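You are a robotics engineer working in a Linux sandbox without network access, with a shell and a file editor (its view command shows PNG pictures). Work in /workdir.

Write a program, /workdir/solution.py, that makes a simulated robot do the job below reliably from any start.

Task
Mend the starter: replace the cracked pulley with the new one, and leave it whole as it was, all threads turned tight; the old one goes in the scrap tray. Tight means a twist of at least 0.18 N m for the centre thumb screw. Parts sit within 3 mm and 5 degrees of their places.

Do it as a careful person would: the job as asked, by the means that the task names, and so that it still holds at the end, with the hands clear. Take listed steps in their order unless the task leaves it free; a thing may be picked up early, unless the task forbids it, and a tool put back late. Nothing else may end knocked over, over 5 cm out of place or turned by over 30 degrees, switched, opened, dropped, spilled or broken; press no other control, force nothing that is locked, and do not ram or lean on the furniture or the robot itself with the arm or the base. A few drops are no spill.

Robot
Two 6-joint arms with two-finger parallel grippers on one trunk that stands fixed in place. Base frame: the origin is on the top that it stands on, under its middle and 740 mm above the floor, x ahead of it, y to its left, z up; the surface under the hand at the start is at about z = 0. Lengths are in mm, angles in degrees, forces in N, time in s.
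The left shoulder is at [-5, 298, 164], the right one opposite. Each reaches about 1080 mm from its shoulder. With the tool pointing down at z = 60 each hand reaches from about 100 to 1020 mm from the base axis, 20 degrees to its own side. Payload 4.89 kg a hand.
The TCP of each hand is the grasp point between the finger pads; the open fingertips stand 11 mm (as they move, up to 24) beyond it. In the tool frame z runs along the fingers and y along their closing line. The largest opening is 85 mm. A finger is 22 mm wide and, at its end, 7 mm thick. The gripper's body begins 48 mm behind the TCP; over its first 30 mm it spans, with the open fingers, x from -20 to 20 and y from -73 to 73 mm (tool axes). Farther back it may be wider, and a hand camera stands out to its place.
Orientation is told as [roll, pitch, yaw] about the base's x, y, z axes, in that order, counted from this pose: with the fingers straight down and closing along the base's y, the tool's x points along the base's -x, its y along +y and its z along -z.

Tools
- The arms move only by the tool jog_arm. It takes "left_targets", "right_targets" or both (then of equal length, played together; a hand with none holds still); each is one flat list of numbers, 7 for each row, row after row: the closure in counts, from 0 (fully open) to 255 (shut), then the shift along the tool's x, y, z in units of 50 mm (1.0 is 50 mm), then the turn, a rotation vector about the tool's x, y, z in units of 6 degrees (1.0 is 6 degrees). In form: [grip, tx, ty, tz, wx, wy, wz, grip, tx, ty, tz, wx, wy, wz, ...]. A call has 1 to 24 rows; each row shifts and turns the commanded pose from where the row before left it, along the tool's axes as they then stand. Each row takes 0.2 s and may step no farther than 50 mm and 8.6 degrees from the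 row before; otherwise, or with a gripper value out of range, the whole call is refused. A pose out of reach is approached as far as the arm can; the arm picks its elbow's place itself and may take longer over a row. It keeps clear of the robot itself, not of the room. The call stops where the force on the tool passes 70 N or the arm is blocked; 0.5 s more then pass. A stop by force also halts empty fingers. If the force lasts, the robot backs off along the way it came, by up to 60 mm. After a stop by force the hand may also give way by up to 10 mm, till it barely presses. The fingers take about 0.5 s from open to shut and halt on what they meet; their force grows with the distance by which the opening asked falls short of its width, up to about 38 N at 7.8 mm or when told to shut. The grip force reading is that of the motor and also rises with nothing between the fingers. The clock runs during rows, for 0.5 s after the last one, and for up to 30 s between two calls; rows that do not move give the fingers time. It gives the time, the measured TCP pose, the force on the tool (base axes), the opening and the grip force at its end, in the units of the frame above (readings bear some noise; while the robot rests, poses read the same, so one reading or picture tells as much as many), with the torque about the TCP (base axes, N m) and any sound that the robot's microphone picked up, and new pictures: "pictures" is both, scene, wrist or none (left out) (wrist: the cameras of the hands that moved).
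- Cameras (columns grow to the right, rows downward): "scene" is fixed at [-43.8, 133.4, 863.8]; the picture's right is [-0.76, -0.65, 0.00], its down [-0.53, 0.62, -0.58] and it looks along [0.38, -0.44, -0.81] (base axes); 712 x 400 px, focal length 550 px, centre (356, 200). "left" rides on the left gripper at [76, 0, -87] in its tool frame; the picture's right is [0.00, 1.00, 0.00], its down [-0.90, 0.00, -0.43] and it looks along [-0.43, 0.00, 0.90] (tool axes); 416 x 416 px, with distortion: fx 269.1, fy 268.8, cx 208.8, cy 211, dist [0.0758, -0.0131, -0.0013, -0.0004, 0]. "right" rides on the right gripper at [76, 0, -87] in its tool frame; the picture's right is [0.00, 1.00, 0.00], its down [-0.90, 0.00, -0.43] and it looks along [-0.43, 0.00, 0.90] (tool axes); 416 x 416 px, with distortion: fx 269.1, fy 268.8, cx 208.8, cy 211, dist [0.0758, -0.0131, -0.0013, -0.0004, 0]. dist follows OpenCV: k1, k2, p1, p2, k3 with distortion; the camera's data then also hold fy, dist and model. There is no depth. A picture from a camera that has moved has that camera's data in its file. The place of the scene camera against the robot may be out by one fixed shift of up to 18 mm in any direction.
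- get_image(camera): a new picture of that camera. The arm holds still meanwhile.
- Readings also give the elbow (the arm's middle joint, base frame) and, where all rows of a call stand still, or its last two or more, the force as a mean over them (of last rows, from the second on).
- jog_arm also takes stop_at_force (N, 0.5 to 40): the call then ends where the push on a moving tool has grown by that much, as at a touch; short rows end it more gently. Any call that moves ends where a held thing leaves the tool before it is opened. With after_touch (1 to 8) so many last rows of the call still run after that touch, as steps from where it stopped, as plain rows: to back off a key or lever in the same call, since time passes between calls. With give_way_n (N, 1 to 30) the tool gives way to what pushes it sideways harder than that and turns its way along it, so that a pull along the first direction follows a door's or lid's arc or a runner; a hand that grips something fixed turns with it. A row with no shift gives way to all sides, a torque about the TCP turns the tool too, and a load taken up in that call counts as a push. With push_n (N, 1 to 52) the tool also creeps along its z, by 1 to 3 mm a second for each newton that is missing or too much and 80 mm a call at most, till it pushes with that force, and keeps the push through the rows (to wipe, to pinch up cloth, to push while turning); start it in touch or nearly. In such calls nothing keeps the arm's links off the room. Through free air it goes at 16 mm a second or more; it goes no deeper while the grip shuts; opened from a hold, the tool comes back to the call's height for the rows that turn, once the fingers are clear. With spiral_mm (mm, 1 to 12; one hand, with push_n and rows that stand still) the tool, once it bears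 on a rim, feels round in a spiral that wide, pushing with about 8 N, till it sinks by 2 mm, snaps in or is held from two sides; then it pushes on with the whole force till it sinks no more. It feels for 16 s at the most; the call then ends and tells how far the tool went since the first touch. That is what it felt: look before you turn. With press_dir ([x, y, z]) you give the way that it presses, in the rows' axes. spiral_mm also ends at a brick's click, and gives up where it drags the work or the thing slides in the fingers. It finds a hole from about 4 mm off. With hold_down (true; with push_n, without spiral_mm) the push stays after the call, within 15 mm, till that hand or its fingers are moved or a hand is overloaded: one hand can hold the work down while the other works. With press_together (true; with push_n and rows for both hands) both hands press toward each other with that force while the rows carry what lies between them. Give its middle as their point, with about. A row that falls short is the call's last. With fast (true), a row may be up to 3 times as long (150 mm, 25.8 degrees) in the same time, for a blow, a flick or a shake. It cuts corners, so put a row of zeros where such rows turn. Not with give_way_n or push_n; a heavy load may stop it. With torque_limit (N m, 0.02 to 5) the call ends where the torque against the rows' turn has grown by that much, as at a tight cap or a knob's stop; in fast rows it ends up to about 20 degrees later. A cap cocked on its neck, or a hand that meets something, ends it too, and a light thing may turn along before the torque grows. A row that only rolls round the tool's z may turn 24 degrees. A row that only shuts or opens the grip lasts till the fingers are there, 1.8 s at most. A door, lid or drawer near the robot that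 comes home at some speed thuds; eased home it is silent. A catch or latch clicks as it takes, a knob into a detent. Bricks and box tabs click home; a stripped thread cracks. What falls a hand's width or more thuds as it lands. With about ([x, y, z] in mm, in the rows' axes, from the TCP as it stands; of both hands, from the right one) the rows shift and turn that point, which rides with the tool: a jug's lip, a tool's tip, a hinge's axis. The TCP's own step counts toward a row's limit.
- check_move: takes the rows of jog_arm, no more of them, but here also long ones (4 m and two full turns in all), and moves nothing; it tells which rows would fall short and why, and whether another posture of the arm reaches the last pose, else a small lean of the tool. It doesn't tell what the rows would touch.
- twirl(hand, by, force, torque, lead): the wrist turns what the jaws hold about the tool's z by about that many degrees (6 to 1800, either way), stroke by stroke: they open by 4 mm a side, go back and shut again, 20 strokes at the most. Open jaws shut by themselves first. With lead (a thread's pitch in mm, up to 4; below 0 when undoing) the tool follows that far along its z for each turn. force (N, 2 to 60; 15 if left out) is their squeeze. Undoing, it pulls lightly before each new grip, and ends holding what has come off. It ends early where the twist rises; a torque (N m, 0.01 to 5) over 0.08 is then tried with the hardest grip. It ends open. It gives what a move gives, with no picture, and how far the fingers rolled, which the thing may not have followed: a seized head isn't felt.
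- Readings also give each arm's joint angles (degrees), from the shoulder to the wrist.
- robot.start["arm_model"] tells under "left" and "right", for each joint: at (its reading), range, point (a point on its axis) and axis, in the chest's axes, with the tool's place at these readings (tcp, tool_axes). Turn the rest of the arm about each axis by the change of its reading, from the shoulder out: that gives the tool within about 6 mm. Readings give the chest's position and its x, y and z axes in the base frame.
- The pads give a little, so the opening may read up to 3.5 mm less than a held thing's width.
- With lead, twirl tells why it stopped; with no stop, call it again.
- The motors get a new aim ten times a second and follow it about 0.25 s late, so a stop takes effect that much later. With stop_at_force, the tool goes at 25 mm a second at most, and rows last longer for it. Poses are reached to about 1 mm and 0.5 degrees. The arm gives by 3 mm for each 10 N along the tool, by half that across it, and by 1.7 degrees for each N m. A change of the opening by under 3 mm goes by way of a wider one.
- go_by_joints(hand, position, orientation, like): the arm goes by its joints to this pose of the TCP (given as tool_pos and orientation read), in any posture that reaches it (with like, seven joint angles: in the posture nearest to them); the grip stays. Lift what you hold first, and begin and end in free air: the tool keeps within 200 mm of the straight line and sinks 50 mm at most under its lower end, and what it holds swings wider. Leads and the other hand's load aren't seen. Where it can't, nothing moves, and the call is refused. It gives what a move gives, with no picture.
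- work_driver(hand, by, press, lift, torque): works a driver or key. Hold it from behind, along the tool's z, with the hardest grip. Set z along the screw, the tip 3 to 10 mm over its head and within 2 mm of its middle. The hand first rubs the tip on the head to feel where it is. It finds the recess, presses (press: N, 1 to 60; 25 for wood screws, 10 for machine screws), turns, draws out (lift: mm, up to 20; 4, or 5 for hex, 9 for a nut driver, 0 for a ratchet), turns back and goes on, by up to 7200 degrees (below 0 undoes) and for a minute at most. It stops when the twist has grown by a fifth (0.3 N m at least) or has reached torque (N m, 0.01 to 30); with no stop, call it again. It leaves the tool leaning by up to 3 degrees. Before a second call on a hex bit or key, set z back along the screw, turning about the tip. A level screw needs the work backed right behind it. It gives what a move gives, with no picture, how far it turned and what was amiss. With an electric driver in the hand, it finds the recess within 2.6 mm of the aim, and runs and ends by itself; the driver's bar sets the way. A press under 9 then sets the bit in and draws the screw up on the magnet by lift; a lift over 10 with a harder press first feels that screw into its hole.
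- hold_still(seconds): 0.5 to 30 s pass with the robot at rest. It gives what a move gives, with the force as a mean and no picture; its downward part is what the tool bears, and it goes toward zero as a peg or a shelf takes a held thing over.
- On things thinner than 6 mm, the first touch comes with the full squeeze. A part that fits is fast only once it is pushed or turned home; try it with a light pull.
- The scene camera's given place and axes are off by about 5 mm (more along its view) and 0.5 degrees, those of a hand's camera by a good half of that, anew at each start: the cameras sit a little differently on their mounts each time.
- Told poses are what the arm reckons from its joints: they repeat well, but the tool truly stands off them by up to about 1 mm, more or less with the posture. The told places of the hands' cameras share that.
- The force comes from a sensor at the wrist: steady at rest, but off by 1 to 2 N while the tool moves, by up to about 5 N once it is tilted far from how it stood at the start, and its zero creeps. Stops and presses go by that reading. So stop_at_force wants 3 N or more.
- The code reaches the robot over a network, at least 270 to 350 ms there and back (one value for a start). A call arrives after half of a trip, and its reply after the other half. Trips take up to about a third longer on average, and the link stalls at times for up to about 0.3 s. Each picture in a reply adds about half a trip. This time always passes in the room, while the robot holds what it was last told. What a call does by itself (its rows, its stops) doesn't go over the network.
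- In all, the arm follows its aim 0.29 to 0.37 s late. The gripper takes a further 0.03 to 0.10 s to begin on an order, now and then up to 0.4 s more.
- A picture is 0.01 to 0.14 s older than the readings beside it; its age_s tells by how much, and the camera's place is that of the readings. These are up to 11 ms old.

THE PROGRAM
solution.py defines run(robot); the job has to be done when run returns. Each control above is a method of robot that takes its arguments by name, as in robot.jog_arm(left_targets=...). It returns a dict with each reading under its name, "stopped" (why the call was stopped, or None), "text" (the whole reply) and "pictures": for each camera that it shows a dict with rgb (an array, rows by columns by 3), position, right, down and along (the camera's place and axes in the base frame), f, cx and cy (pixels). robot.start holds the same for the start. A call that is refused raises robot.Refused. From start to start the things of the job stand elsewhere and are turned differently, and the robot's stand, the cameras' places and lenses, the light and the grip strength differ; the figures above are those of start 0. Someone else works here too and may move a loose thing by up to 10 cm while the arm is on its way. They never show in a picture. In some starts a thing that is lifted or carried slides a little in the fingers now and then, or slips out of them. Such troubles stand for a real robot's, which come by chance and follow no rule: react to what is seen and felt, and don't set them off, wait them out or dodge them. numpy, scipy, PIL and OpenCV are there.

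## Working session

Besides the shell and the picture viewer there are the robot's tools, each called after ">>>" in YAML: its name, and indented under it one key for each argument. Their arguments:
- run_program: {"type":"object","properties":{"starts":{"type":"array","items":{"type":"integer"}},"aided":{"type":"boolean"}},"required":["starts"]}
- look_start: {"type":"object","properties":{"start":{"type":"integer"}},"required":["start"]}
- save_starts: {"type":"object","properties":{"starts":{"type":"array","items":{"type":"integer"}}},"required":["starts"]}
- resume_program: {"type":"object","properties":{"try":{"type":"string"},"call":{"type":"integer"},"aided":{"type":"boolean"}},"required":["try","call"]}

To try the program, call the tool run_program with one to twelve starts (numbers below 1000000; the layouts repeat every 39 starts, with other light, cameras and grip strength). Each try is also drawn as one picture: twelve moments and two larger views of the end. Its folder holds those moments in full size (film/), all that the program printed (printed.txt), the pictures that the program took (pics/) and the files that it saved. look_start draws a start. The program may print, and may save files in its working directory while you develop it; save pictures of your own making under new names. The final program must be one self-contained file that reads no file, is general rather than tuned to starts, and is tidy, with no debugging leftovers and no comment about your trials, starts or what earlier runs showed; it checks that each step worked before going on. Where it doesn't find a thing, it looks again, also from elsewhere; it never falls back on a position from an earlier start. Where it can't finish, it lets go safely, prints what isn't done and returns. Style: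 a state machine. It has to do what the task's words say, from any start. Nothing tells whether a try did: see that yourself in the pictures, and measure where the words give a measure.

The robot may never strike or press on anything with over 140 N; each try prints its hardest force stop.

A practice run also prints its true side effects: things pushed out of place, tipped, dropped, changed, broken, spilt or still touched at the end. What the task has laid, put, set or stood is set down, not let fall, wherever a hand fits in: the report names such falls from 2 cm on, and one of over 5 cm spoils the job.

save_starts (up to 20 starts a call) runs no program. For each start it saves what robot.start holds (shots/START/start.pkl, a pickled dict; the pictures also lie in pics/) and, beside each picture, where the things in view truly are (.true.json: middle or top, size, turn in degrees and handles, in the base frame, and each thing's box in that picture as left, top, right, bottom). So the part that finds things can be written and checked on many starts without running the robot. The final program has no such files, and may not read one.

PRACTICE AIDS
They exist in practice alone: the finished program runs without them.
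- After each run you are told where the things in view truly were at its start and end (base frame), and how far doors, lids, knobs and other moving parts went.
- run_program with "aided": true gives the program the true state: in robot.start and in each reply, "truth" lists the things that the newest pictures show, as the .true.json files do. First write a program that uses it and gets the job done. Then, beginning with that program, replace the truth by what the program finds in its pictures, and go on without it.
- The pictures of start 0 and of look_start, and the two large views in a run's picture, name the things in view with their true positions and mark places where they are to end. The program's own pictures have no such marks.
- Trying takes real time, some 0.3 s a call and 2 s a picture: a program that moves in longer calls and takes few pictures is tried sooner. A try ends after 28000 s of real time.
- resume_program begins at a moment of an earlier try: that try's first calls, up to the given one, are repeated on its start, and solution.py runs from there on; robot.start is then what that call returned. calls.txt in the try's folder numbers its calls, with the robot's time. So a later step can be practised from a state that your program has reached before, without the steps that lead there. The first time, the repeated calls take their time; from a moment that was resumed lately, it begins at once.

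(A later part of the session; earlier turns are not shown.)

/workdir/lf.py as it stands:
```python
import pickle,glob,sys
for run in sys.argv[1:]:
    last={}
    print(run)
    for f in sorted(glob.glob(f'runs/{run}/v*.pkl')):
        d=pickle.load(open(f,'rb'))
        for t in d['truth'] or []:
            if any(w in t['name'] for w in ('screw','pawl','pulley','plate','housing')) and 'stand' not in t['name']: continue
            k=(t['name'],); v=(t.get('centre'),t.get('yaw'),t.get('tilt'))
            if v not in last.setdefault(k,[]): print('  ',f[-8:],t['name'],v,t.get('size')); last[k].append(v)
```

```bash
cd /workdir && python s.py 031 39 46 42 | cut -c1-200
```

```text
== start39 t=426 chk 0 last stow_screw
    159 induced drop of thumb screw u 0.03 [ 266.4 -393.4 102.3 0.1 0.1 -178.7]
    164 T:stow_screw the thumb screw slipped out of the fingers
    237 ready False tilt 0
    237   loc thumb_screw v18 q0.23 [ 262.3 -395. 82.5] tilt 155 ERR [-4.7 -2. 19.5] {[267, -393, 63], T0}
    255 picked w 25.5/25.4 lean 0 -> 0 in hand [0. 0. 6.2]
    268 set down [ 264.9 -229.8 100. 0.1 -0.2 -179.9]
    295 rest q0.98 tilt 0 ERR [-0.8 0.5 -1. ] T0
    295 ready True tilt 0 0.90/0.50 0.30/0.25 1.00/0.50 0.17/0.50 0.17/0.30
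    295   loc thumb_screw v22 q0.33 [ 267.1 -223.7 34.3] tilt 148 ERR [ 1.1 6.3 18.3] {[266, -230, 16], T0}
    311 induced drop of thumb screw u 0.26 [ 277.6 -220.6 89. 0. 0. -15.9]
    315 T:stow_screw the thumb screw slipped out of the fingers
    396 rest q0.99 tilt 0 ERR [-0.8 0.6 -1.2] T0
    396 ready True tilt 0 0.97/0.50 1.00/0.50 0.25/0.40 1.00/0.50 0.36/0.28
    396   loc thumb_screw v31 q0.37 [ 279. -219.5 14. ] tilt 0 ERR [-1. 0.5 -2. ] {[280, -220, 16], T0}
    424 stow_screw wiggle
    426 reached remove_plate
== start42 t=882 chk 266 last stow_screw
    179 induced drop of thumb screw u 0.15 [ 226.4 -393.5 102.8 0. -0.1 -141.2]
    183 T:stow_screw the thumb screw slipped out of the fingers
    257 rest q0.84 tilt 90 ERR [0.1 0.4 0.6] T90
    257 ready False tilt 90
    257   loc thumb_screw v17 q0.56 [ 242.2 -280.6 13.2] tilt 93 ERR [0.2 0.4 0.2] {[242, -281, 13], T90}
    280 picked w 25.8/25.6 lean -15 -> 67 in hand [-0.1 0. 6.4]
    317 set down [ 239.9 -245.5 99.9 0.2 0. -0. ]
    340 rest q0.86 tilt 65 ERR [ 1.1 -0.4 0.4] T64
    340 ready False tilt 65
    340   loc thumb_screw v21 q0.52 [ 225.7 -246.3 9. ] tilt 68 ERR [ 0.7 -0.3 -0. ] {[225, -246, 9], T64}
    361 picked w 25.8/25.6 lean -0 -> 65 in hand [-0.7 0. 6.1]
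    394 set down [ 239.4 -245.2 100.1 -0. 0.1 0.2]
    420 rest q0.80 tilt 65 ERR [ 0.9 -0.4 0.4] T64
    420 ready False tilt 65
    420   loc thumb_screw v25 q0.49 [ 221.4 -246.4 9. ] tilt 69 ERR [ 0.4 -0.4 -0. ] {[221, -246, 9], T64}
    442 picked w 25.5/25.6 lean 0 -> 65 in hand [0.5 0. 6.5]
    477 set down [ 231.3 -256.7 99.9 0. 0. -60. ]
    500 rest q0.83 tilt 65 ERR [ 0.7 -1.3 0.1] T64
    500 ready False tilt 65
    500   loc thumb_screw v29 q0.53 [ 223.1 -241.6 9.4] tilt 67 ERR [ 0.1 -0.6 0.4] {[223, -241, 9], T64}
    522 picked w 25.5/25.6 lean -0 -> 65 in hand [0. 0. 5.3]
    556 set down [ 232.6 -256.9 99.8 -0.1 -0.6 -60. ]
    579 rest q0.81 tilt 65 ERR [ 1.2 -1.1 0.3] T64
    579 ready False tilt 65
    579   loc thumb_screw v33 q0.53 [ 222.3 -239.5 9.8] tilt 68 ERR [ 0.3 -0.5 0.8] {[222, -239, 9], T64}
    599 picked w 25.8/25.6 lean -0 -> 65 in hand [-7.6 0. 5.9]
    641 set down [ 229.6 -226.3 100.5 -0.1 -0.1 74.8]
    662 rest q0.82 tilt 65 ERR [0.7 0.5 0.4] T64
    662 ready False tilt 65
    662   loc thumb_screw v37 q0.54 [ 223. -248.9 9.3] tilt 68 ERR [0. 0.1 0.3] {[223, -249, 9], T64}
    680 picked w 25.8/25.6 lean 30 -> -35 in hand [-0.2 0. 6. ]
    695 set down [ 230.4 -231. 100. -0.1 -0.1 -120. ]
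    716 rest q0.99 tilt 0 ERR [ 0.1 -0.3 -1.1] T0
    716 ready True tilt 0 1.00/0.50 0.58/0.24 0.97/0.50 1.00/0.50 1.00/0.50
    716   loc thumb_screw v41 q0.32 [ 224.2 -241.4 14.1] tilt 0 ERR [ 0.2 -0.4 -1.9] {[224, -241, 16], T0}
    734 induced drop of thumb screw u 0.85 [ 282.3 -235. 89.5 -0.1 -0. 50.4]
    738 T:stow_screw the thumb screw slipped out of the fingers
    801 rest q0.98 tilt 0 ERR [ 0.3 -0.6 -1.2] T0
    801 ready False tilt 0
    801   loc thumb_screw v50 q0.36 [ 280.9 -235. 34.6] tilt 11 ERR [-1.1 -1. -1.4] {[282, -234, 36], T0}
    819 picked w 25.5/25.6 lean 0 -> 0 in hand [-0.1 0. 5.8]
    832 set down [ 235.4 -164.5 99.7 -0.1 -0.1 89.9]
    852 rest q0.99 tilt 0 ERR [ 0.3 -0.5 -1.3] T0
    852 ready True tilt 0 1.00/0.50 0.97/0.50 1.00/0.50 1.00/0.50
    852   loc thumb_screw v54 q0.37 [ 226.9 -170.9 23.7] tilt 85 ERR [-8.1 -5.9 7.7] {[235, -165, 16], T0}
    882 reached remove_plate
== start46 t=840 chk 2 last stow_screw
    154 induced drop of thumb screw u 0.56 [ 357.6 -217.2 96.3 0.1 -0. -171.9]
    158 T:stow_screw the thumb screw slipped out of the fingers
    237 rest q0.73 tilt 0 ERR [ 0.5 -0.1 -1.1] T0
    237 ready False tilt 0
    237   loc thumb_screw v18 q0.29 [ 357.6 -215.3 14.3] tilt 0 ERR [ 0.6 -0.3 -1.7] {[357, -215, 16], T0}
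    257 picked w 25.6/25.4 lean 0 -> 0 in hand [-0.3 0. 5.6]
    270 set down [ 314.8 -179.9 99.8 -0.1 0.1 -60.2]
    288 rest q0.98 tilt 0 ERR [ 0.3 0. -1.3] T0
    288 ready True tilt 0 1.00/0.50 0.21/0.47 0.40/0.25 0.97/0.50 1.00/0.50
    288   loc thumb_screw v22 q0.36 [ 315.4 -179.8 14.2] tilt 0 ERR [ 0.4 0.2 -1.8] {[315, -180, 16], T0}
    307 induced drop of thumb screw u 0.64 [ 361.6 -152.4 88.3 0. 0. 103.4]
    311 T:stow_screw the thumb screw slipped out of the fingers
    378 rest q0.78 tilt 65 ERR [1.4 1. 0.1] T64
    378 ready False tilt 65
    378   loc thumb_screw v31 q0.48 [ 350.7 -154.3 8.6] tilt 68 ERR [ 0.7 0.7 -0.4] {[350, -155, 9], T64}
    397 picked w 25.9/25.6 lean 0 -> 65 in hand [0.2 0. 6.3]
    418 set down [ 317.7 -178. 100.3 0.2 0. -60.2]
    436 rest q0.82 tilt 65 ERR [ 0. -0.4 0.3] T64
    436 ready False tilt 65
    436   loc thumb_screw v35 q0.61 [ 308.5 -159.6 8.7] tilt 71 ERR [-0.5 -0.6 -0.3] {[309, -159, 9], T64}
    458 picked w 25.6/25.6 lean 0 -> 65 in hand [-0.1 0. 6. ]
    467 right_fallen lower over 8.4
    473 set down [ 314.3 -189.7 100.3 0.1 0.4 -75. ]
    491 rest q0.00 tilt 134 ERR [ 0.6 -47.8 47.9] T180
    565 rest q0.21 tilt 180 ERR [-65.4 -63.9 5. ] T180
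    588 rest q0.24 tilt 65 ERR [ -9.6 -286.5 -4.3] T180
    613 rest q0.31 tilt 65 ERR [-121.1 -286. 8.7] T180
    697 rest q0.86 tilt 180 ERR [ 0.6 -0.2 1.1] T180
    697 ready False tilt 180
    697   loc thumb_screw v64 q0.65 [373.9 -55. 17.7] tilt 180 ERR [0.9 0. 1.7] {[373, -55, 16], T180}
    715 picked w 25.6/25.6 lean -15 -> 67 in hand [-7.2 -0. 3.4]
    735 set down [373.6 -62.3 99.8 0. 0.1 -74.9]
    755 rest q0.82 tilt 65 ERR [ 0.3 -0.7 0.2] T64
    755 ready False tilt 65
    755   loc thumb_screw v68 q0.55 [375.5 -66. 9. ] tilt 70 ERR [ 0.5 -0. 0. ] {[375, -66, 9], T64}
    776 picked w 25.6/25.6 lean 0 -> 65 in hand [-0.1 0. 6.3]
    792 set down [368.9 -65.4 100.7 0.1 -0.1 -75.1]
    811 rest q0.99 tilt 0 ERR [ 0.6 0.5 -1.2] T0
    811 ready True tilt 0 0.97/0.50 1.00/0.50 0.97/0.50 0.95/0.50
    811   loc thumb_screw v72 q0.40 [364. -43.8 32.7] tilt 152 ERR [-1. 5.2 16.7] {[365, -49, 16], T0}
    840 reached remove_plate
```

```bash
cd /workdir && awk '$1>=222 && $1<=280' runs/031_start56/log.txt | cut -c1-190; python lf.py 031_start56 | tail; echo; awk '$1>=228 && $1<=395' runs/031_start52/log.txt | grep -v TUMBLE | cut -c1-200
```

```text
 232.7     jog l 13  [320.6, -238.4, 84.3] [0.0, -0.1, -129.7] F [-0.2, 0.5, 0.6] Mz -0.01 w 35.7 0.1 
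 232.7   look 19 left [ 320.5 -238.3   84.4    0.    -0.1 -129.7]
 232.7   rec thumb screw False 0.15/0.50 0.20/0.25 0.15/0.50 0.45/0.50 [ 320.7 -238.8    0. ] 5.3 ERR [ 73.7 -34.8] z0.0 yaw 0.0 tilt 180
 235.6     jog l 5  [282.5, -285.1, 149.5] [0.0, -0.1, -129.7] F [-0.4, 0.4, 0.1] Mz -0.01 w 35.7 0.1 
 235.6   look 20 left [ 282.4 -285.   149.5    0.    -0.1 -129.7]
 235.6   rec thumb screw False 0.00/0.50 0.23/0.50 0.47/0.50 0.41/0.34 0.30/0.50 [ 320.7 -238.8    0. ] 5.3 ERR [ 73.7 -34.8] z0.0 yaw 0.0 tilt 180
 239.9     jog l 13  [269.0, -209.1, 149.7] [-0.1, -0.1, 150.2] F [-0.4, 0.1, 0.5] Mz -0.01 w 35.7 0.0 
 239.9   look 21 left [ 268.7 -208.7  149.6    0.    -0.1 -209.7]
 239.9   rec thumb screw False 0.10/0.50 0.25/0.50 0.23/0.50 0.34/0.40 0.62/0.50 [ 320.7 -238.8    0. ] 5.3 ERR [ 73.7 -34.8] z0.0 yaw 0.0 tilt 180
 243.0     jog l 6  [285.6, -218.9, 269.4] [-0.1, -0.1, 150.3] F [-0.7, 0.3, 0.1] Mz 0.0 w 35.7 0.1 
 243.0   look 22 left [ 285.6 -218.9  269.7    0.    -0.1 -209.7]
 243.0   rec thumb screw False 0.12/0.50 0.25/0.50 0.33/0.50 0.42/0.50 0.25/0.50 [ 320.7 -238.8    0. ] 5.3 ERR [ 73.7 -34.8] z0.0 yaw 0.0 tilt 180
 249.5     jog l 24  [319.2, -207.3, 269.4] [-0.2, 0.1, -20.2] F [-0.7, 0.0, 0.7] Mz -0.02 w 35.7 0.0 
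 253.0     jog l 13  [334.8, -201.3, 269.1] [-0.1, 0.2, 70.2] F [-0.5, 0.3, 0.0] Mz 0.0 w 35.7 0.1 
 253.0   look 23 left [ 334.8 -201.   269.1   -0.     0.3   70.2]
 253.0   rec thumb screw False 0.05/0.50 0.57/0.50 0.25/0.50 0.30/0.50 0.30/0.50 [ 320.7 -238.8    0. ] 5.3 ERR [ 73.7 -34.8] z0.0 yaw 0.0 tilt 180
 259.4     jog l 23  [279.2, 59.4, 329.8] [-0.1, -0.1, -89.8] F [-0.5, -0.2, 0.3] Mz -0.01 w 35.7 0.0 
 259.4   look 24 left [279.1  59.6 329.7  -0.1  -0.2 -89.8]
 259.4   grip thumb screw turn -90 lean 0 [ 247.2 -194.8   40.5    0.     0.   -84.7]
 264.1     jog l 11  [247.1, -194.7, 84.8] [0.0, 0.1, -84.4] F [-0.3, 0.3, 0.5] Mz 0.0 w 35.7 0.1 
 264.1   look 25 left [ 246.9 -194.4   85.1   -0.1    0.1  -84.4]
 264.1   rec thumb screw False 0.26/0.34 0.55/0.50 0.47/0.50 0.30/0.34 0.33/0.30 [ 247.2 -194.8    0. ] 5.3 ERR [0.2 9.2] z0.0 yaw 0.0 tilt 180
 266.9     jog l 5  [252.5, -254.5, 149.4] [0.0, 0.2, -84.4] F [-0.4, 0.9, 0.1] Mz -0.02 w 35.7 0.1 
 266.9   look 26 left [ 252.7 -254.4  149.7   -0.1    0.1  -84.4]
 266.9   rec thumb screw False 0.47/0.50 0.14/0.17 0.30/0.50 0.33/0.50 0.53/0.50 [ 247.2 -194.8    0. ] 5.3 ERR [0.2 9.2] z0.0 yaw 0.0 tilt 180
 271.4     jog l 13  [189.4, -211.3, 149.6] [0.1, 0.0, -164.3] F [0.1, 0.0, 0.5] Mz 0.0 w 35.7 0.1 
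 271.4   look 27 left [ 189.4 -211.4  149.5    0.2   -0.1 -164.3]
 271.4   rec thumb screw False 0.03/0.50 0.40/0.50 0.25/0.50 0.28/0.50 0.16/0.40 [ 247.2 -194.8    0. ] 5.3 ERR [0.2 9.2] z0.0 yaw 0.0 tilt 180
 274.3     jog l 6  [209.3, -205.9, 269.1] [0.1, 0.0, -164.3] F [-0.3, 0.1, 0.0] Mz 0.01 w 35.7 0.1 
 274.3   look 28 left [ 209.1 -206.1  268.9    0.2   -0.  -164.3]
 274.3   rec thumb screw True 1.00/0.50 [ 248.6 -203.6    0. ] 5.3 ERR [1.6 0.4] z0.0 yaw 0.0 tilt 180
 274.3   grip thumb screw turn -165 lean 0 [ 248.6 -203.6   40.5    0.     0.  -159.7]
 278.3     jog l 7  [248.9, -204.0, 84.8] [-0.1, -0.1, -159.5] F [-0.5, 0.1, 0.9] Mz 0.01 w 35.7 0.0 
 278.3   look 29 left [ 248.5 -203.9   84.8   -0.1   -0.1 -159.5]
 278.3   rec thumb screw False 0.35/0.50 0.19/0.45 0.45/0.50 0.12/0.40 0.20/0.50 [ 248.6 -203.6    0. ] 5.3 ERR [1.6 0.4] z0.0 yaw 0.0 tilt 180
   v001.pkl grease stopper ([255.0, 135.0, 17.0], -90.0, 0) [19.0, 19.0, 17.0]
   v001.pkl case thumb nut ([255.0, 25.0, 8.0], -90.0, 0) [22.0, 22.0, 16.0]
   v001.pkl case thumb nut ([317.0, 25.0, 8.0], -90.0, 0) [22.0, 22.0, 16.0]
   v001.pkl case thumb nut ([379.0, 25.0, 8.0], -90.0, 0) [22.0, 22.0, 16.0]
   v001.pkl gear case cover ([362.0, 177.0, 22.0], -90.0, 0) [205.0, 110.0, 45.0]
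   v001.pkl dowel pin ([255.0, 190.0, 16.0], -90.0, 0) [8.0, 8.0, 24.0]
   v001.pkl pin block ([255.0, 190.0, 7.0], -90.0, 0) [160.0, 40.0, 14.0]
   v001.pkl screw stand ([345.0, -180.0, 10.0], -90.0, 0) [60.0, 44.0, 20.0]
   v002.pkl leaflet ([483.0, -404.0, 133.0], -89.0, 0) [420.0, 193.0, 265.0]
   v003.pkl scrap tray ([260.0, -590.0, 14.0], -90.0, 0) [150.0, 150.0, 28.0]

 228.3     jog l 18  [246.0, -303.7, 141.4] [-0.1, 0.1, -12.7] F [0.5, 0.6, -0.1] Mz 0.0 w 85.1 0.1 
 228.3   look 18 left [ 246.1 -303.6  141.5   -0.1    0.1  -12.7]
 228.3   end find_fallen cpu 58.1
 228.3 STATE resume
 228.3   end resume cpu 0.0
 228.3 STATE undo_screw
 228.3   grip thumb screw turn -45 lean 0 [ 314.8 -319.6   81.5    0.     0.   -15. ]
 237.3     jog l 6  [315.5, -319.8, 126.8] [0.0, 0.2, -15.0] F [-0.4, 0.3, -0.1] Mz 0.0 w 36.3 0.1 
 237.3   look 19 left [ 315.4 -319.7  126.9    0.     0.1  -15. ]
 237.3   rec housing True 0.96/0.61 [ 314.5 -319.2    3. ] 30.1 ERR [-0.5  0.8] z0.0 yaw 0.1 tilt 0
 237.3   rec thumb screw True 0.72/0.50 [ 314.5 -319.2   41. ] 30.1 ERR [-0.5 -0.2] z-0.0 yaw 0.0 tilt 0
 239.3     jog l 2  [314.9, -319.1, 111.3] [0.0, 0.1, -15.0] F [-0.2, 0.0, 0.0] Mz 0.01 w 36.3 0.0 
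 241.7     jog l 7 {'stop_at_force': 7} [314.5, -319.1, 81.5] [0.0, 0.1, -15.0] F [0.0, -0.2, 0.1] Mz 0.02 w 36.3 0.0 
 241.7   straddle (array([ 314.5, -319.2,   81.5,    0. ,    0. ,  -14.9]), np.float64(-214.90690764405772), np.float64(89.09309235594228))
 246.8     jog l 11  [314.2, -319.5, 81.3] [-0.2, 0.0, 144.8] F [-0.2, -0.8, 0.1] Mz 0.0 w 25.5 26.1 
 249.3     jog l 7 {'push_n': 7.0} [314.7, -319.6, 77.5] [0.2, 0.0, -105.2] F [0.2, 0.2, 2.6] Mz -0.23 w 25.5 25.9 
 251.1     jog l 4  [314.7, -319.6, 77.5] [0.1, 0.0, -105.0] F [-0.5, 0.5, 0.4] Mz -0.1 w 25.5 26.1 
 251.1   hold thumb screw [ -0.3  -0.  -36.5] yaw 135.1
 253.1     jog l 5  [314.4, -319.5, 80.7] [0.1, 0.0, -104.9] F [-0.3, 0.2, -0.4] Mz 0.0 w 25.5 25.6 
 254.8     jog l 4  [314.3, -319.1, 92.7] [0.1, 0.0, -104.9] F [0.2, 0.2, -0.6] Mz -0.01 w 25.5 25.7 
 254.8   end undo_screw cpu 0.2
 254.8 STATE stow_screw
 254.8   NOTE induced drop of thumb screw u 0.00 [ 314.4 -319.2   98.     0.    -0.  -104.9]
 258.5     jog l 8  [325.3, -294.2, 100.7] [0.1, 0.0, -104.9] F [-0.1, -0.5, 0.2] Mz 0.0 w 36.3 0.1 
 258.5 TROUBLE stow_screw the thumb screw slipped out of the fingers
 258.5   end stow_screw cpu 0.1
 258.5 STATE find_fallen
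 261.6     jog l 7  [328.4, -277.6, 200.7] [0.1, 0.0, -104.9] F [-0.2, 0.5, -0.2] Mz -0.01 w 85.1 0.1 
 261.6   look 20 left [ 328.3 -277.3  200.6    0.1    0.1 -104.9]
 266.3     jog l 13  [349.3, -310.2, 200.1] [-0.2, 0.0, 175.0] F [-0.2, 0.0, -0.3] Mz 0.0 w 85.1 0.0 
 266.3   look 21 left [ 349.6 -309.6  200.2   -0.2    0.  -185. ]
 272.9     jog l 23  [292.4, -293.8, 200.5] [-0.2, 0.0, -25.0] F [0.5, -0.1, -0.1] Mz 0.0 w 85.1 0.0 
 272.9   look 22 left [ 292.4 -293.6  200.5   -0.2    0.   -25. ]
 277.5     jog l 13  [302.4, -332.1, 200.5] [0.0, -0.1, 55.1] F [-0.1, 0.1, 0.2] Mz 0.0 w 85.1 0.1 
 277.5   look 23 left [ 302.8 -331.6  200.5    0.    -0.1   55.1]
 310.4     jog l 5  [274.4, -375.6, 142.3] [0.1, -0.1, 55.0] F [0.3, 0.5, -0.3] Mz 0.01 w 85.1 0.1 
 310.4   look 24 left [ 274.5 -375.5  142.5    0.    -0.1   55. ]
 315.0     jog l 13  [251.1, -289.3, 142.1] [-0.2, -0.1, -25.1] F [0.2, -0.2, 0.1] Mz 0.0 w 85.1 0.0 
 315.0   look 25 left [ 251.4 -289.1  142.    -0.1   -0.1  -25.1]
 321.8     jog l 24  [359.4, -364.7, 142.0] [-0.2, -0.3, 143.2] F [-0.1, 0.4, 0.2] Mz -0.01 w 85.1 0.1 
 323.5     jog l 3  [364.3, -368.5, 141.7] [-0.2, -0.3, 134.9] F [-0.3, 0.7, -0.1] Mz 0.01 w 85.1 0.1 
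 323.5   look 26 left [ 364.6 -367.9  141.8   -0.3   -0.3 -225.1]
 328.0     jog l 13  [372.6, -278.2, 142.2] [0.0, 0.0, -144.8] F [0.0, -0.8, -0.3] Mz 0.0 w 85.1 0.1 
 328.0   look 27 left [ 372.6 -277.9  142.2   -0.     0.  -144.8]
 328.0   end find_fallen cpu 52.6
 328.0 STATE resume
 328.0   end resume cpu 0.0
 328.0 STATE undo_screw
 328.0   grip thumb screw turn -180 lean 0 [ 314.5 -319.2   81.5    0.     0.  -149.9]
 336.9     jog l 6  [314.3, -319.2, 127.0] [-0.1, 0.0, -150.0] F [0.0, 0.4, -0.1] Mz -0.01 w 36.3 0.1 
 336.9   look 28 left [ 314.6 -318.9  127.    -0.1   -0.  -150. ]
 336.9   rec housing True 0.45/0.61 1.00/0.73 [ 314.8 -318.9    3. ] 82.8 ERR [-0.2  0.1] z0.0 yaw -0.2 tilt 0
 336.9   rec thumb screw True 0.78/0.50 [ 314.8 -318.9   41. ] 82.8 ERR [-0.2  0.1] z0.0 yaw 0.0 tilt 0
 336.9   grip thumb screw turn 150 lean 0 [ 314.8 -318.9   81.5    0.     0.  -127.2]
 340.7     jog l 6  [315.1, -318.4, 126.6] [-0.1, 0.0, -127.1] F [-0.2, 0.0, 0.1] Mz 0.01 w 36.3 0.0 
 340.7   look 29 left [ 315.2 -318.2  126.6   -0.1    0.  -127.2]
 340.7   rec housing True 1.00/0.73 [ 314.8 -318.9    3. ] 82.7 ERR [-0.2  0.1] z0.0 yaw -0.3 tilt 0
 340.7   rec thumb screw True 0.78/0.50 [ 314.8 -318.9   41. ] 82.7 ERR [-0.2  0.1] z0.0 yaw 0.0 tilt 0
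 342.8     jog l 2  [315.2, -318.8, 111.4] [-0.1, 0.0, -127.2] F [-0.3, 0.0, 0.1] Mz 0.01 w 36.3 0.0 
 345.2     jog l 7 {'stop_at_force': 7} [315.0, -318.4, 82.0] [-0.1, 0.0, -127.2] F [0.0, -0.3, 0.1] Mz 0.02 w 36.3 0.2 
 345.2   straddle (array([ 314.8, -318.9,   81.5,    0. ,    0. , -127.3]), np.float64(-219.28326303529565), np.float64(96.71673696470435))
 349.5     jog l 7  [314.6, -318.7, 82.2] [-0.1, -0.1, 140.7] F [-0.9, -0.2, 2.6] Mz 0.01 w 26.0 25.9 
 352.0     jog l 7 {'push_n': 7.0} [314.9, -319.2, 77.8] [0.2, 0.0, -109.6] F [-0.6, -0.3, 3.7] Mz -0.29 w 25.5 25.3 
 354.7     jog l 4  [315.1, -319.2, 78.8] [0.1, 0.0, -109.4] F [0.3, 0.1, 0.1] Mz -0.01 w 25.5 24.9 
 354.7   hold thumb screw [ -0.2  -0.  -37.8] yaw -167.9
 357.5     jog l 5  [315.1, -319.1, 81.5] [0.1, 0.0, -109.4] F [0.2, 0.3, -0.4] Mz -0.01 w 25.5 25.1 
 359.3     jog l 4  [314.8, -318.7, 93.6] [0.1, 0.0, -109.4] F [-0.2, 0.2, -0.6] Mz -0.02 w 25.5 25.2 
 359.3   end undo_screw cpu 0.6
 359.3 STATE stow_screw
 363.4     jog l 10  [395.3, -133.5, 86.1] [-0.1, -0.2, -102.4] F [-0.2, -0.4, -0.1] Mz 0.0 w 25.5 25.4 
 363.4   look 30 left [ 395.4 -133.3   86.    -0.    -0.1 -102.4]
 363.4   load thumb screw 0.82 [  0.2   0.3 -37.4] yaw -167.9 tilt 0.2 ERR [0.6 0.4] z-0.4 yaw 0.0 tilt 0
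 363.4   rec screw stand True 1.00/0.56 [ 395.1 -129.9    0. ] 89.9 ERR [0.1 0.1] z0.0 yaw -0.1 tilt 0
 366.5     jog l 7 {'stop_at_force': 7} [395.1, -129.8, 62.4] [0.2, 0.2, -102.4] F [0.4, 0.2, 0.6] Mz 0.02 w 25.5 25.5 
 370.1     jog l 16 {'stop_at_force': 4} [395.2, -129.8, 48.4] [0.2, 0.2, -102.4] F [0.3, -0.4, 1.3] Mz 0.01 w 25.3 24.6 stopped in row 14 (left hand): the force on the tool changed by as much as was 
 372.6     jog l 7 {'push_n': 5, 'press_dir': [-0.0034906514152237326, -0.003490630148980776, 0.9999878153526973]} [395.0, -129.5, 48.4] [0.3, 0.2, -101.9] F [0.9, -0.2, 4.7] Mz 0.01 w 25.3 25.4 
 376.9     jog l 17 {'push_n': 5, 'press_dir': [-0.003490651415223732, -0.00523593193213612, 0.9999801999887292]} [395.1, -129.7, 48.3] [0.2, 0.2, -101.9] F [-0.8, 0.8, 5.3] Mz 0.0 w 25.3 24.7 
 381.3     jog l 17 {'push_n': 5, 'press_dir': [-0.003490651415223732, -0.003490630148980776, 0.9999878153526973]} [395.3, -129.6, 48.3] [0.2, 0.2, -101.9] F [1.8, 0.7, 4.5] Mz 0.0 w 25.3 25.1 
 381.3   lower False over 2.9 miss [0.5 0.1 2.9 0.1 0.1 0.3]
 383.3     jog l 5  [394.8, -129.0, 84.7] [0.0, 0.2, -101.9] F [-0.1, -0.2, -0.6] Mz -0.01 w 25.3 25.1 
 385.4     jog l 3  [394.8, -129.1, 84.6] [0.0, 0.2, -101.9] F [0.0, -0.3, -0.2] Mz 0.0 w 25.3 25.6 
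 385.4   look 31 left [ 394.7 -129.    84.5   -0.     0.3 -101.9]
 385.4   load thumb screw 1.00 [ -0.4   0.3 -40.9] yaw -167.9 tilt 0.2 ERR [0.1 0.6] z-0.4 yaw 0.0 tilt 0
 385.4   rec screw stand True 1.00/0.53 [ 394.7 -129.4    0. ] 90.0 ERR [-0.3 -0.4] z0.0 yaw 0.0 tilt 0
 388.5     jog l 7 {'stop_at_force': 7} [394.0, -130.1, 65.0] [0.0, 0.2, -101.9] F [-0.2, -0.2, 0.2] Mz 0.02 w 25.3 25.1 
 392.4     jog l 15 {'stop_at_force': 4} [394.0, -130.3, 48.4] [0.0, 0.2, -101.9] F [-0.2, -0.2, 0.6] Mz 0.02 w 25.3 25.2 stopped in row 15 (left hand): the force on the tool changed by as much as was
 392.4   lower True over -0.5 miss [-0.2 -0.4 -0.5 -0.1  0.   0.2]
 394.2     jog l 3  [394.3, -130.6, 93.2] [0.0, 0.2, -101.9] F [-0.2, -0.2, -0.2] Mz -0.01 w 36.1 0.1 
 394.2   look 32 left [ 394.3 -130.3   93.    -0.     0.3 -101.9]
 394.2   rec thumb screw True 0.88/0.50 [ 394.4 -129.1    8. ] 90.0 ERR [0.4 0.9] z0.0 yaw 0.0 tilt 0
 394.2   end stow_screw cpu 0.5
 394.2   NOTE reached remove_plate
```

```bash
cd /workdir && for s in 60 42 46; do echo == $s; grep -B3 "lower \(True\|False\)" runs/031_start$s/log.txt | grep -A3 "stop_at_force': 7" | grep "jog" | cut -c1-140; done
```

```text
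== 60
 263.1     jog l 10 {'stop_at_force': 7} [318.8, -196.4, 27.4] [0.2, 51.7, -119.7] F [2.0, -0.5, -0.6] Mz 0.23 w 25.6 24.7 
 265.4     jog l 6 {'stop_at_force': 4} [318.6, -196.4, 23.4] [0.1, 51.8, -119.8] F [2.1, -0.3, 0.7] Mz 0.24 w 25.6 25.3 stopped in row 6 (l
 316.0     jog l 10 {'stop_at_force': 7} [307.4, -192.9, 39.5] [-0.1, 57.9, -120.1] F [2.5, -0.9, -0.6] Mz 0.34 w 25.6 24.9 
 318.2     jog l 6 {'stop_at_force': 4} [307.6, -193.1, 34.7] [-0.1, 58.0, -120.1] F [1.7, -0.3, 2.9] Mz 0.25 w 25.6 25.0 
 370.4     jog l 11 {'stop_at_force': 7} [307.7, -193.5, 40.5] [0.4, 57.8, -119.9] F [2.1, -1.1, -0.8] Mz 0.28 w 26.0 25.3 
 372.6     jog l 6 {'stop_at_force': 4} [307.3, -193.8, 34.6] [0.4, 57.8, -119.9] F [2.8, -0.9, -0.5] Mz 0.35 w 26.0 24.3 
 374.2     jog l 4 {'stop_at_force': 4} [307.4, -194.0, 34.5] [0.1, 57.9, -119.9] F [2.4, -0.9, -0.1] Mz 0.34 w 26.0 25.3 stopped in row 3 (
 425.3     jog l 10 {'stop_at_force': 7} [314.1, -194.6, 40.3] [-0.1, 57.4, -75.2] F [2.0, 0.8, 1.4] Mz 0.29 w 26.0 25.2 
 426.6     jog l 6 {'stop_at_force': 4} [314.0, -195.1, 40.4] [-0.2, 57.4, -75.2] F [2.2, 0.7, 1.4] Mz 0.31 w 26.0 24.6 stopped in row 3 (le
 479.1     jog l 10 {'stop_at_force': 7} [307.2, -194.0, 40.7] [0.2, 57.6, -119.6] F [2.5, -0.6, -1.1] Mz 0.31 w 26.0 25.2 
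 481.3     jog l 6 {'stop_at_force': 4} [307.9, -193.6, 34.9] [0.2, 57.6, -119.6] F [2.1, -1.1, -1.4] Mz 0.3 w 26.0 25.0 
 482.8     jog l 4 {'stop_at_force': 4} [307.8, -193.7, 34.7] [0.2, 57.7, -119.6] F [2.7, -1.0, -0.3] Mz 0.32 w 26.0 25.1 stopped in row 4 (
 533.2     jog l 10 {'stop_at_force': 7} [307.2, -193.6, 39.3] [-0.2, 57.6, -120.4] F [2.8, -1.0, -0.4] Mz 0.37 w 25.6 25.0 
 535.4     jog l 6 {'stop_at_force': 4} [307.3, -193.6, 34.2] [-0.2, 57.7, -120.4] F [2.1, 0.0, 1.8] Mz 0.3 w 25.6 25.3 
 588.6     jog l 11 {'stop_at_force': 7} [302.4, -193.7, 39.8] [0.2, 57.7, -120.0] F [3.0, -1.4, -1.2] Mz 0.42 w 25.6 25.3 
 590.9     jog l 6 {'stop_at_force': 4} [303.4, -193.2, 34.5] [0.2, 57.8, -120.0] F [2.1, -0.2, 2.2] Mz 0.31 w 25.6 25.0 
 642.6     jog l 10 {'stop_at_force': 7} [298.4, -192.3, 40.5] [0.2, 50.7, -119.6] F [2.8, -0.6, -0.7] Mz 0.33 w 25.6 25.5 
 644.8     jog l 6 {'stop_at_force': 4} [297.9, -192.4, 35.9] [0.2, 50.8, -119.6] F [2.6, -0.1, 2.9] Mz 0.32 w 25.6 24.5 
== 42
 309.3     jog l 11 {'stop_at_force': 7} [239.4, -244.9, 39.4] [0.1, 52.2, 0.1] F [-0.8, 0.0, -1.1] Mz 0.03 w 25.8 34.3 the left wrist leant
 311.5     jog l 6 {'stop_at_force': 4} [239.6, -245.6, 35.7] [0.0, 52.2, 0.0] F [-1.2, 0.6, 2.3] Mz 0.0 w 25.8 35.0 the left wrist leant on
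 386.8     jog l 11 {'stop_at_force': 7} [239.2, -245.3, 41.3] [-0.3, 50.4, -0.1] F [-0.3, -0.1, -0.6] Mz 0.0 w 25.8 35.4 
 389.0     jog l 6 {'stop_at_force': 4} [239.4, -245.3, 36.3] [-0.3, 50.4, -0.1] F [-0.7, 0.5, 2.3] Mz 0.0 w 25.8 34.8 
 469.6     jog l 11 {'stop_at_force': 7} [231.5, -256.5, 41.8] [-0.2, 50.3, -60.0] F [0.6, -0.7, -0.7] Mz -0.01 w 25.5 35.0 
 471.8     jog l 6 {'stop_at_force': 4} [231.1, -256.5, 36.7] [-0.3, 50.3, -60.0] F [1.3, -0.3, 2.3] Mz 0.1 w 25.5 34.4 
 548.4     jog l 11 {'stop_at_force': 7} [232.3, -257.4, 41.5] [0.1, 49.9, -59.9] F [0.6, -0.2, -1.0] Mz 0.01 w 25.5 35.2 
 550.6     jog l 6 {'stop_at_force': 4} [232.3, -257.3, 37.1] [0.1, 49.9, -59.9] F [0.3, -0.7, 2.2] Mz -0.03 w 25.5 35.3 
 634.0     jog l 11 {'stop_at_force': 7} [230.5, -226.0, 36.1] [-0.2, 50.8, 74.8] F [-1.0, -0.7, 0.3] Mz 0.1 w 25.5 34.6 
 636.1     jog l 6 {'stop_at_force': 4} [230.5, -226.3, 30.8] [-0.2, 50.8, 74.8] F [-1.1, -1.1, 1.4] Mz 0.1 w 25.5 34.8 stopped in row 6 (le
 688.1     jog l 10 {'stop_at_force': 7} [229.8, -230.9, 45.1] [-0.2, -35.0, -120.0] F [-0.6, -0.1, 0.3] Mz 0.05 w 25.8 34.2 
 690.3     jog l 6 {'stop_at_force': 4} [229.6, -230.9, 40.8] [-0.1, -35.1, -120.0] F [-0.8, 0.0, 3.5] Mz 0.03 w 25.8 34.6 
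 825.8     jog l 11 {'stop_at_force': 7} [234.7, -165.1, 48.4] [-0.1, -0.2, 89.9] F [0.3, 0.0, 0.5] Mz 0.0 w 25.5 34.7 
 828.0     jog l 6 {'stop_at_force': 4} [234.9, -165.5, 43.7] [-0.1, -0.1, 89.9] F [0.3, 0.3, 3.3] Mz 0.0 w 25.5 34.6 
 876.8     jog l 7 {'stop_at_force': 7} [294.9, -230.1, 64.4] [-0.1, -0.2, -135.4] F [0.5, -0.3, 0.2] Mz 0.0 w 25.5 34.2 
 880.5     jog l 15 {'stop_at_force': 4} [294.9, -230.2, 48.1] [-0.2, -0.2, -135.4] F [0.6, -0.4, 1.4] Mz 0.0 w 25.5 35.0 stopped in row 14 
== 46
 263.1     jog l 10 {'stop_at_force': 7} [315.1, -180.3, 48.7] [-0.1, 0.1, -60.2] F [-0.3, 0.6, 0.0] Mz 0.01 w 25.6 33.8 
 265.4     jog l 6 {'stop_at_force': 4} [315.2, -180.7, 44.0] [-0.1, 0.1, -60.2] F [-0.5, 0.7, 2.5] Mz 0.0 w 25.6 33.9 
 408.6     jog l 10 {'stop_at_force': 7} [317.4, -178.3, 39.9] [-0.1, 57.8, -59.9] F [0.1, 2.6, 0.8] Mz 0.1 w 25.9 30.3 
 410.9     jog l 6 {'stop_at_force': 4} [317.4, -178.3, 34.8] [-0.1, 57.8, -59.9] F [-0.7, 2.3, 1.8] Mz -0.02 w 25.9 29.5 
 412.4     jog l 4 {'stop_at_force': 4} [317.3, -178.4, 34.8] [-0.1, 57.8, -60.4] F [-0.1, 2.4, 2.2] Mz 0.03 w 25.9 30.2 stopped in row 4 (l
 467.2     jog l 10 {'stop_at_force': 7} [314.5, -190.4, 44.2] [-0.2, 56.9, -75.3] F [0.1, 1.6, 1.0] Mz -0.03 w 25.6 30.5 stopped in row 10 
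 724.6     jog l 8  [373.5, -62.9, 69.8] [-0.2, 59.4, -75.0] F [-0.4, 2.5, 0.8] Mz -0.04 w 25.6 30.7 
 727.7     jog l 10 {'stop_at_force': 7} [373.1, -61.8, 26.0] [-0.2, 59.4, -75.0] F [0.3, 2.0, 1.7] Mz 0.02 w 25.6 30.2 
 729.6     jog l 6 {'stop_at_force': 4} [373.3, -62.2, 22.9] [-0.2, 59.3, -75.0] F [-1.2, 3.7, 1.0] Mz -0.08 w 25.6 30.0 stopped in row 6 (l
 783.9     jog l 10 {'stop_at_force': 7} [369.6, -65.6, 37.8] [0.2, 64.6, -75.2] F [-0.2, 2.5, 0.8] Mz -0.03 w 25.6 29.7 
 786.1     jog l 6 {'stop_at_force': 4} [369.5, -65.8, 33.4] [0.0, 65.1, -75.0] F [0.1, 2.6, 4.0] Mz -0.01 w 25.6 30.2 
 834.3     jog l 7 {'stop_at_force': 7} [395.9, -129.6, 64.6] [0.0, 0.0, 89.7] F [-0.5, 0.8, 1.2] Mz 0.01 w 25.6 26.1 
 838.2     jog l 15 {'stop_at_force': 4} [395.7, -129.5, 48.8] [0.0, 0.0, 89.7] F [-0.8, 0.3, 1.0] Mz 0.0 w 25.6 26.7 stopped in row 15 (lef
```

```bash
cd /workdir && grep -n "leant" runs/0[23]*/log.txt | cut -c1-260 | awk -F: '{c[$1]++; if (c[$1]<=3) print}' | head -30; awk '$1>=280 && $1<=318' runs/031_start42/log.txt | grep -v chk | cut -c1-330
```

```text
runs/027_start21/log.txt:327: 657.2     jog l 18  [510.5, -123.9, 111.1] [78.3, 58.8, -73.9] F [88.0, -8.0, 60.7] Mz -1.12 w 24.9 0.0 the left forearm leant on something, up to 665 N | hardest press of base, trunk or arm so far: 624 N | stops so far: 1, the ha
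runs/027_start21/log.txt:329: 663.1     jog l 24  [673.8, -160.3, 136.7] [85.5, 7.4, -57.9] F [12.4, -17.7, 11.6] Mz 0.69 w 47.3 0.1 left hand out of reach, approached as far as the arm can: row 1 (row 1: joint 5 at its end (1 is at the shoulder); short by 40.
runs/027_start21/log.txt:1184: 984.7     jog l 8  [700.6, -174.3, 130.5] [85.6, 3.5, -56.5] F [26.1, -15.6, -6.5] Mz 1.78 w 52.5 0.0 the left forearm leant on something, up to 256 N | hardest press of base, trunk or arm so far: 642 N | stops so far: 3, the har
runs/031_start42/log.txt:175: 306.1     jog l 20  [239.1, -245.5, 84.1] [0.1, 52.2, 0.0] F [-0.4, -0.4, -0.9] Mz -0.04 w 25.8 34.3 the left wrist leant on something, up to 10 N
runs/031_start42/log.txt:176: 309.3     jog l 11 {'stop_at_force': 7} [239.4, -244.9, 39.4] [0.1, 52.2, 0.1] F [-0.8, 0.0, -1.1] Mz 0.03 w 25.8 34.3 the left wrist leant on something, up to 10 N
runs/031_start42/log.txt:177: 311.5     jog l 6 {'stop_at_force': 4} [239.6, -245.6, 35.7] [0.0, 52.2, 0.0] F [-1.2, 0.6, 2.3] Mz 0.0 w 25.8 35.0 the left wrist leant on something, up to 6 N
 280.1     jog l 4 {'stop_at_force': 10} [243.3, -295.7, 43.1] [0.2, -15.0, 94.0] F [0.7, 0.0, 0.3] Mz 0.01 w 25.8 34.5 
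 280.1   NOTE picked w 25.8/25.6 lean -15 -> 67 in hand [-0.1  0.   6.4]
 280.1   spot thumb screw [ 225. -245.    0.]
 306.1     jog l 20  [239.1, -245.5, 84.1] [0.1, 52.2, 0.0] F [-0.4, -0.4, -0.9] Mz -0.04 w 25.8 34.3 the left wrist leant on something, up to 10 N
 309.3     jog l 11 {'stop_at_force': 7} [239.4, -244.9, 39.4] [0.1, 52.2, 0.1] F [-0.8, 0.0, -1.1] Mz 0.03 w 25.8 34.3 the left wrist leant on something, up to 10 N
 311.5     jog l 6 {'stop_at_force': 4} [239.6, -245.6, 35.7] [0.0, 52.2, 0.0] F [-1.2, 0.6, 2.3] Mz 0.0 w 25.8 35.0 the left wrist leant on something, up to 6 N
 311.5   lower True over -0.4 miss [ 0.4 -0.6 -0.4  0.   0.1  0. ]
 313.5     jog l 4  [239.7, -245.6, 80.3] [0.0, 52.1, 0.0] F [-0.2, 0.5, -0.9] Mz 0.02 w 35.4 0.1 the left wrist leant on something, up to 6 N
 317.1     jog l 11  [239.9, -245.5, 99.9] [0.2, 0.0, 0.0] F [0.9, -0.3, 0.5] Mz 0.02 w 35.4 0.1 
 317.1   NOTE set down [ 239.9 -245.5   99.9    0.2    0.    -0. ]
 317.1   end right_fallen cpu 1.9
 317.1 STATE find_fallen
```

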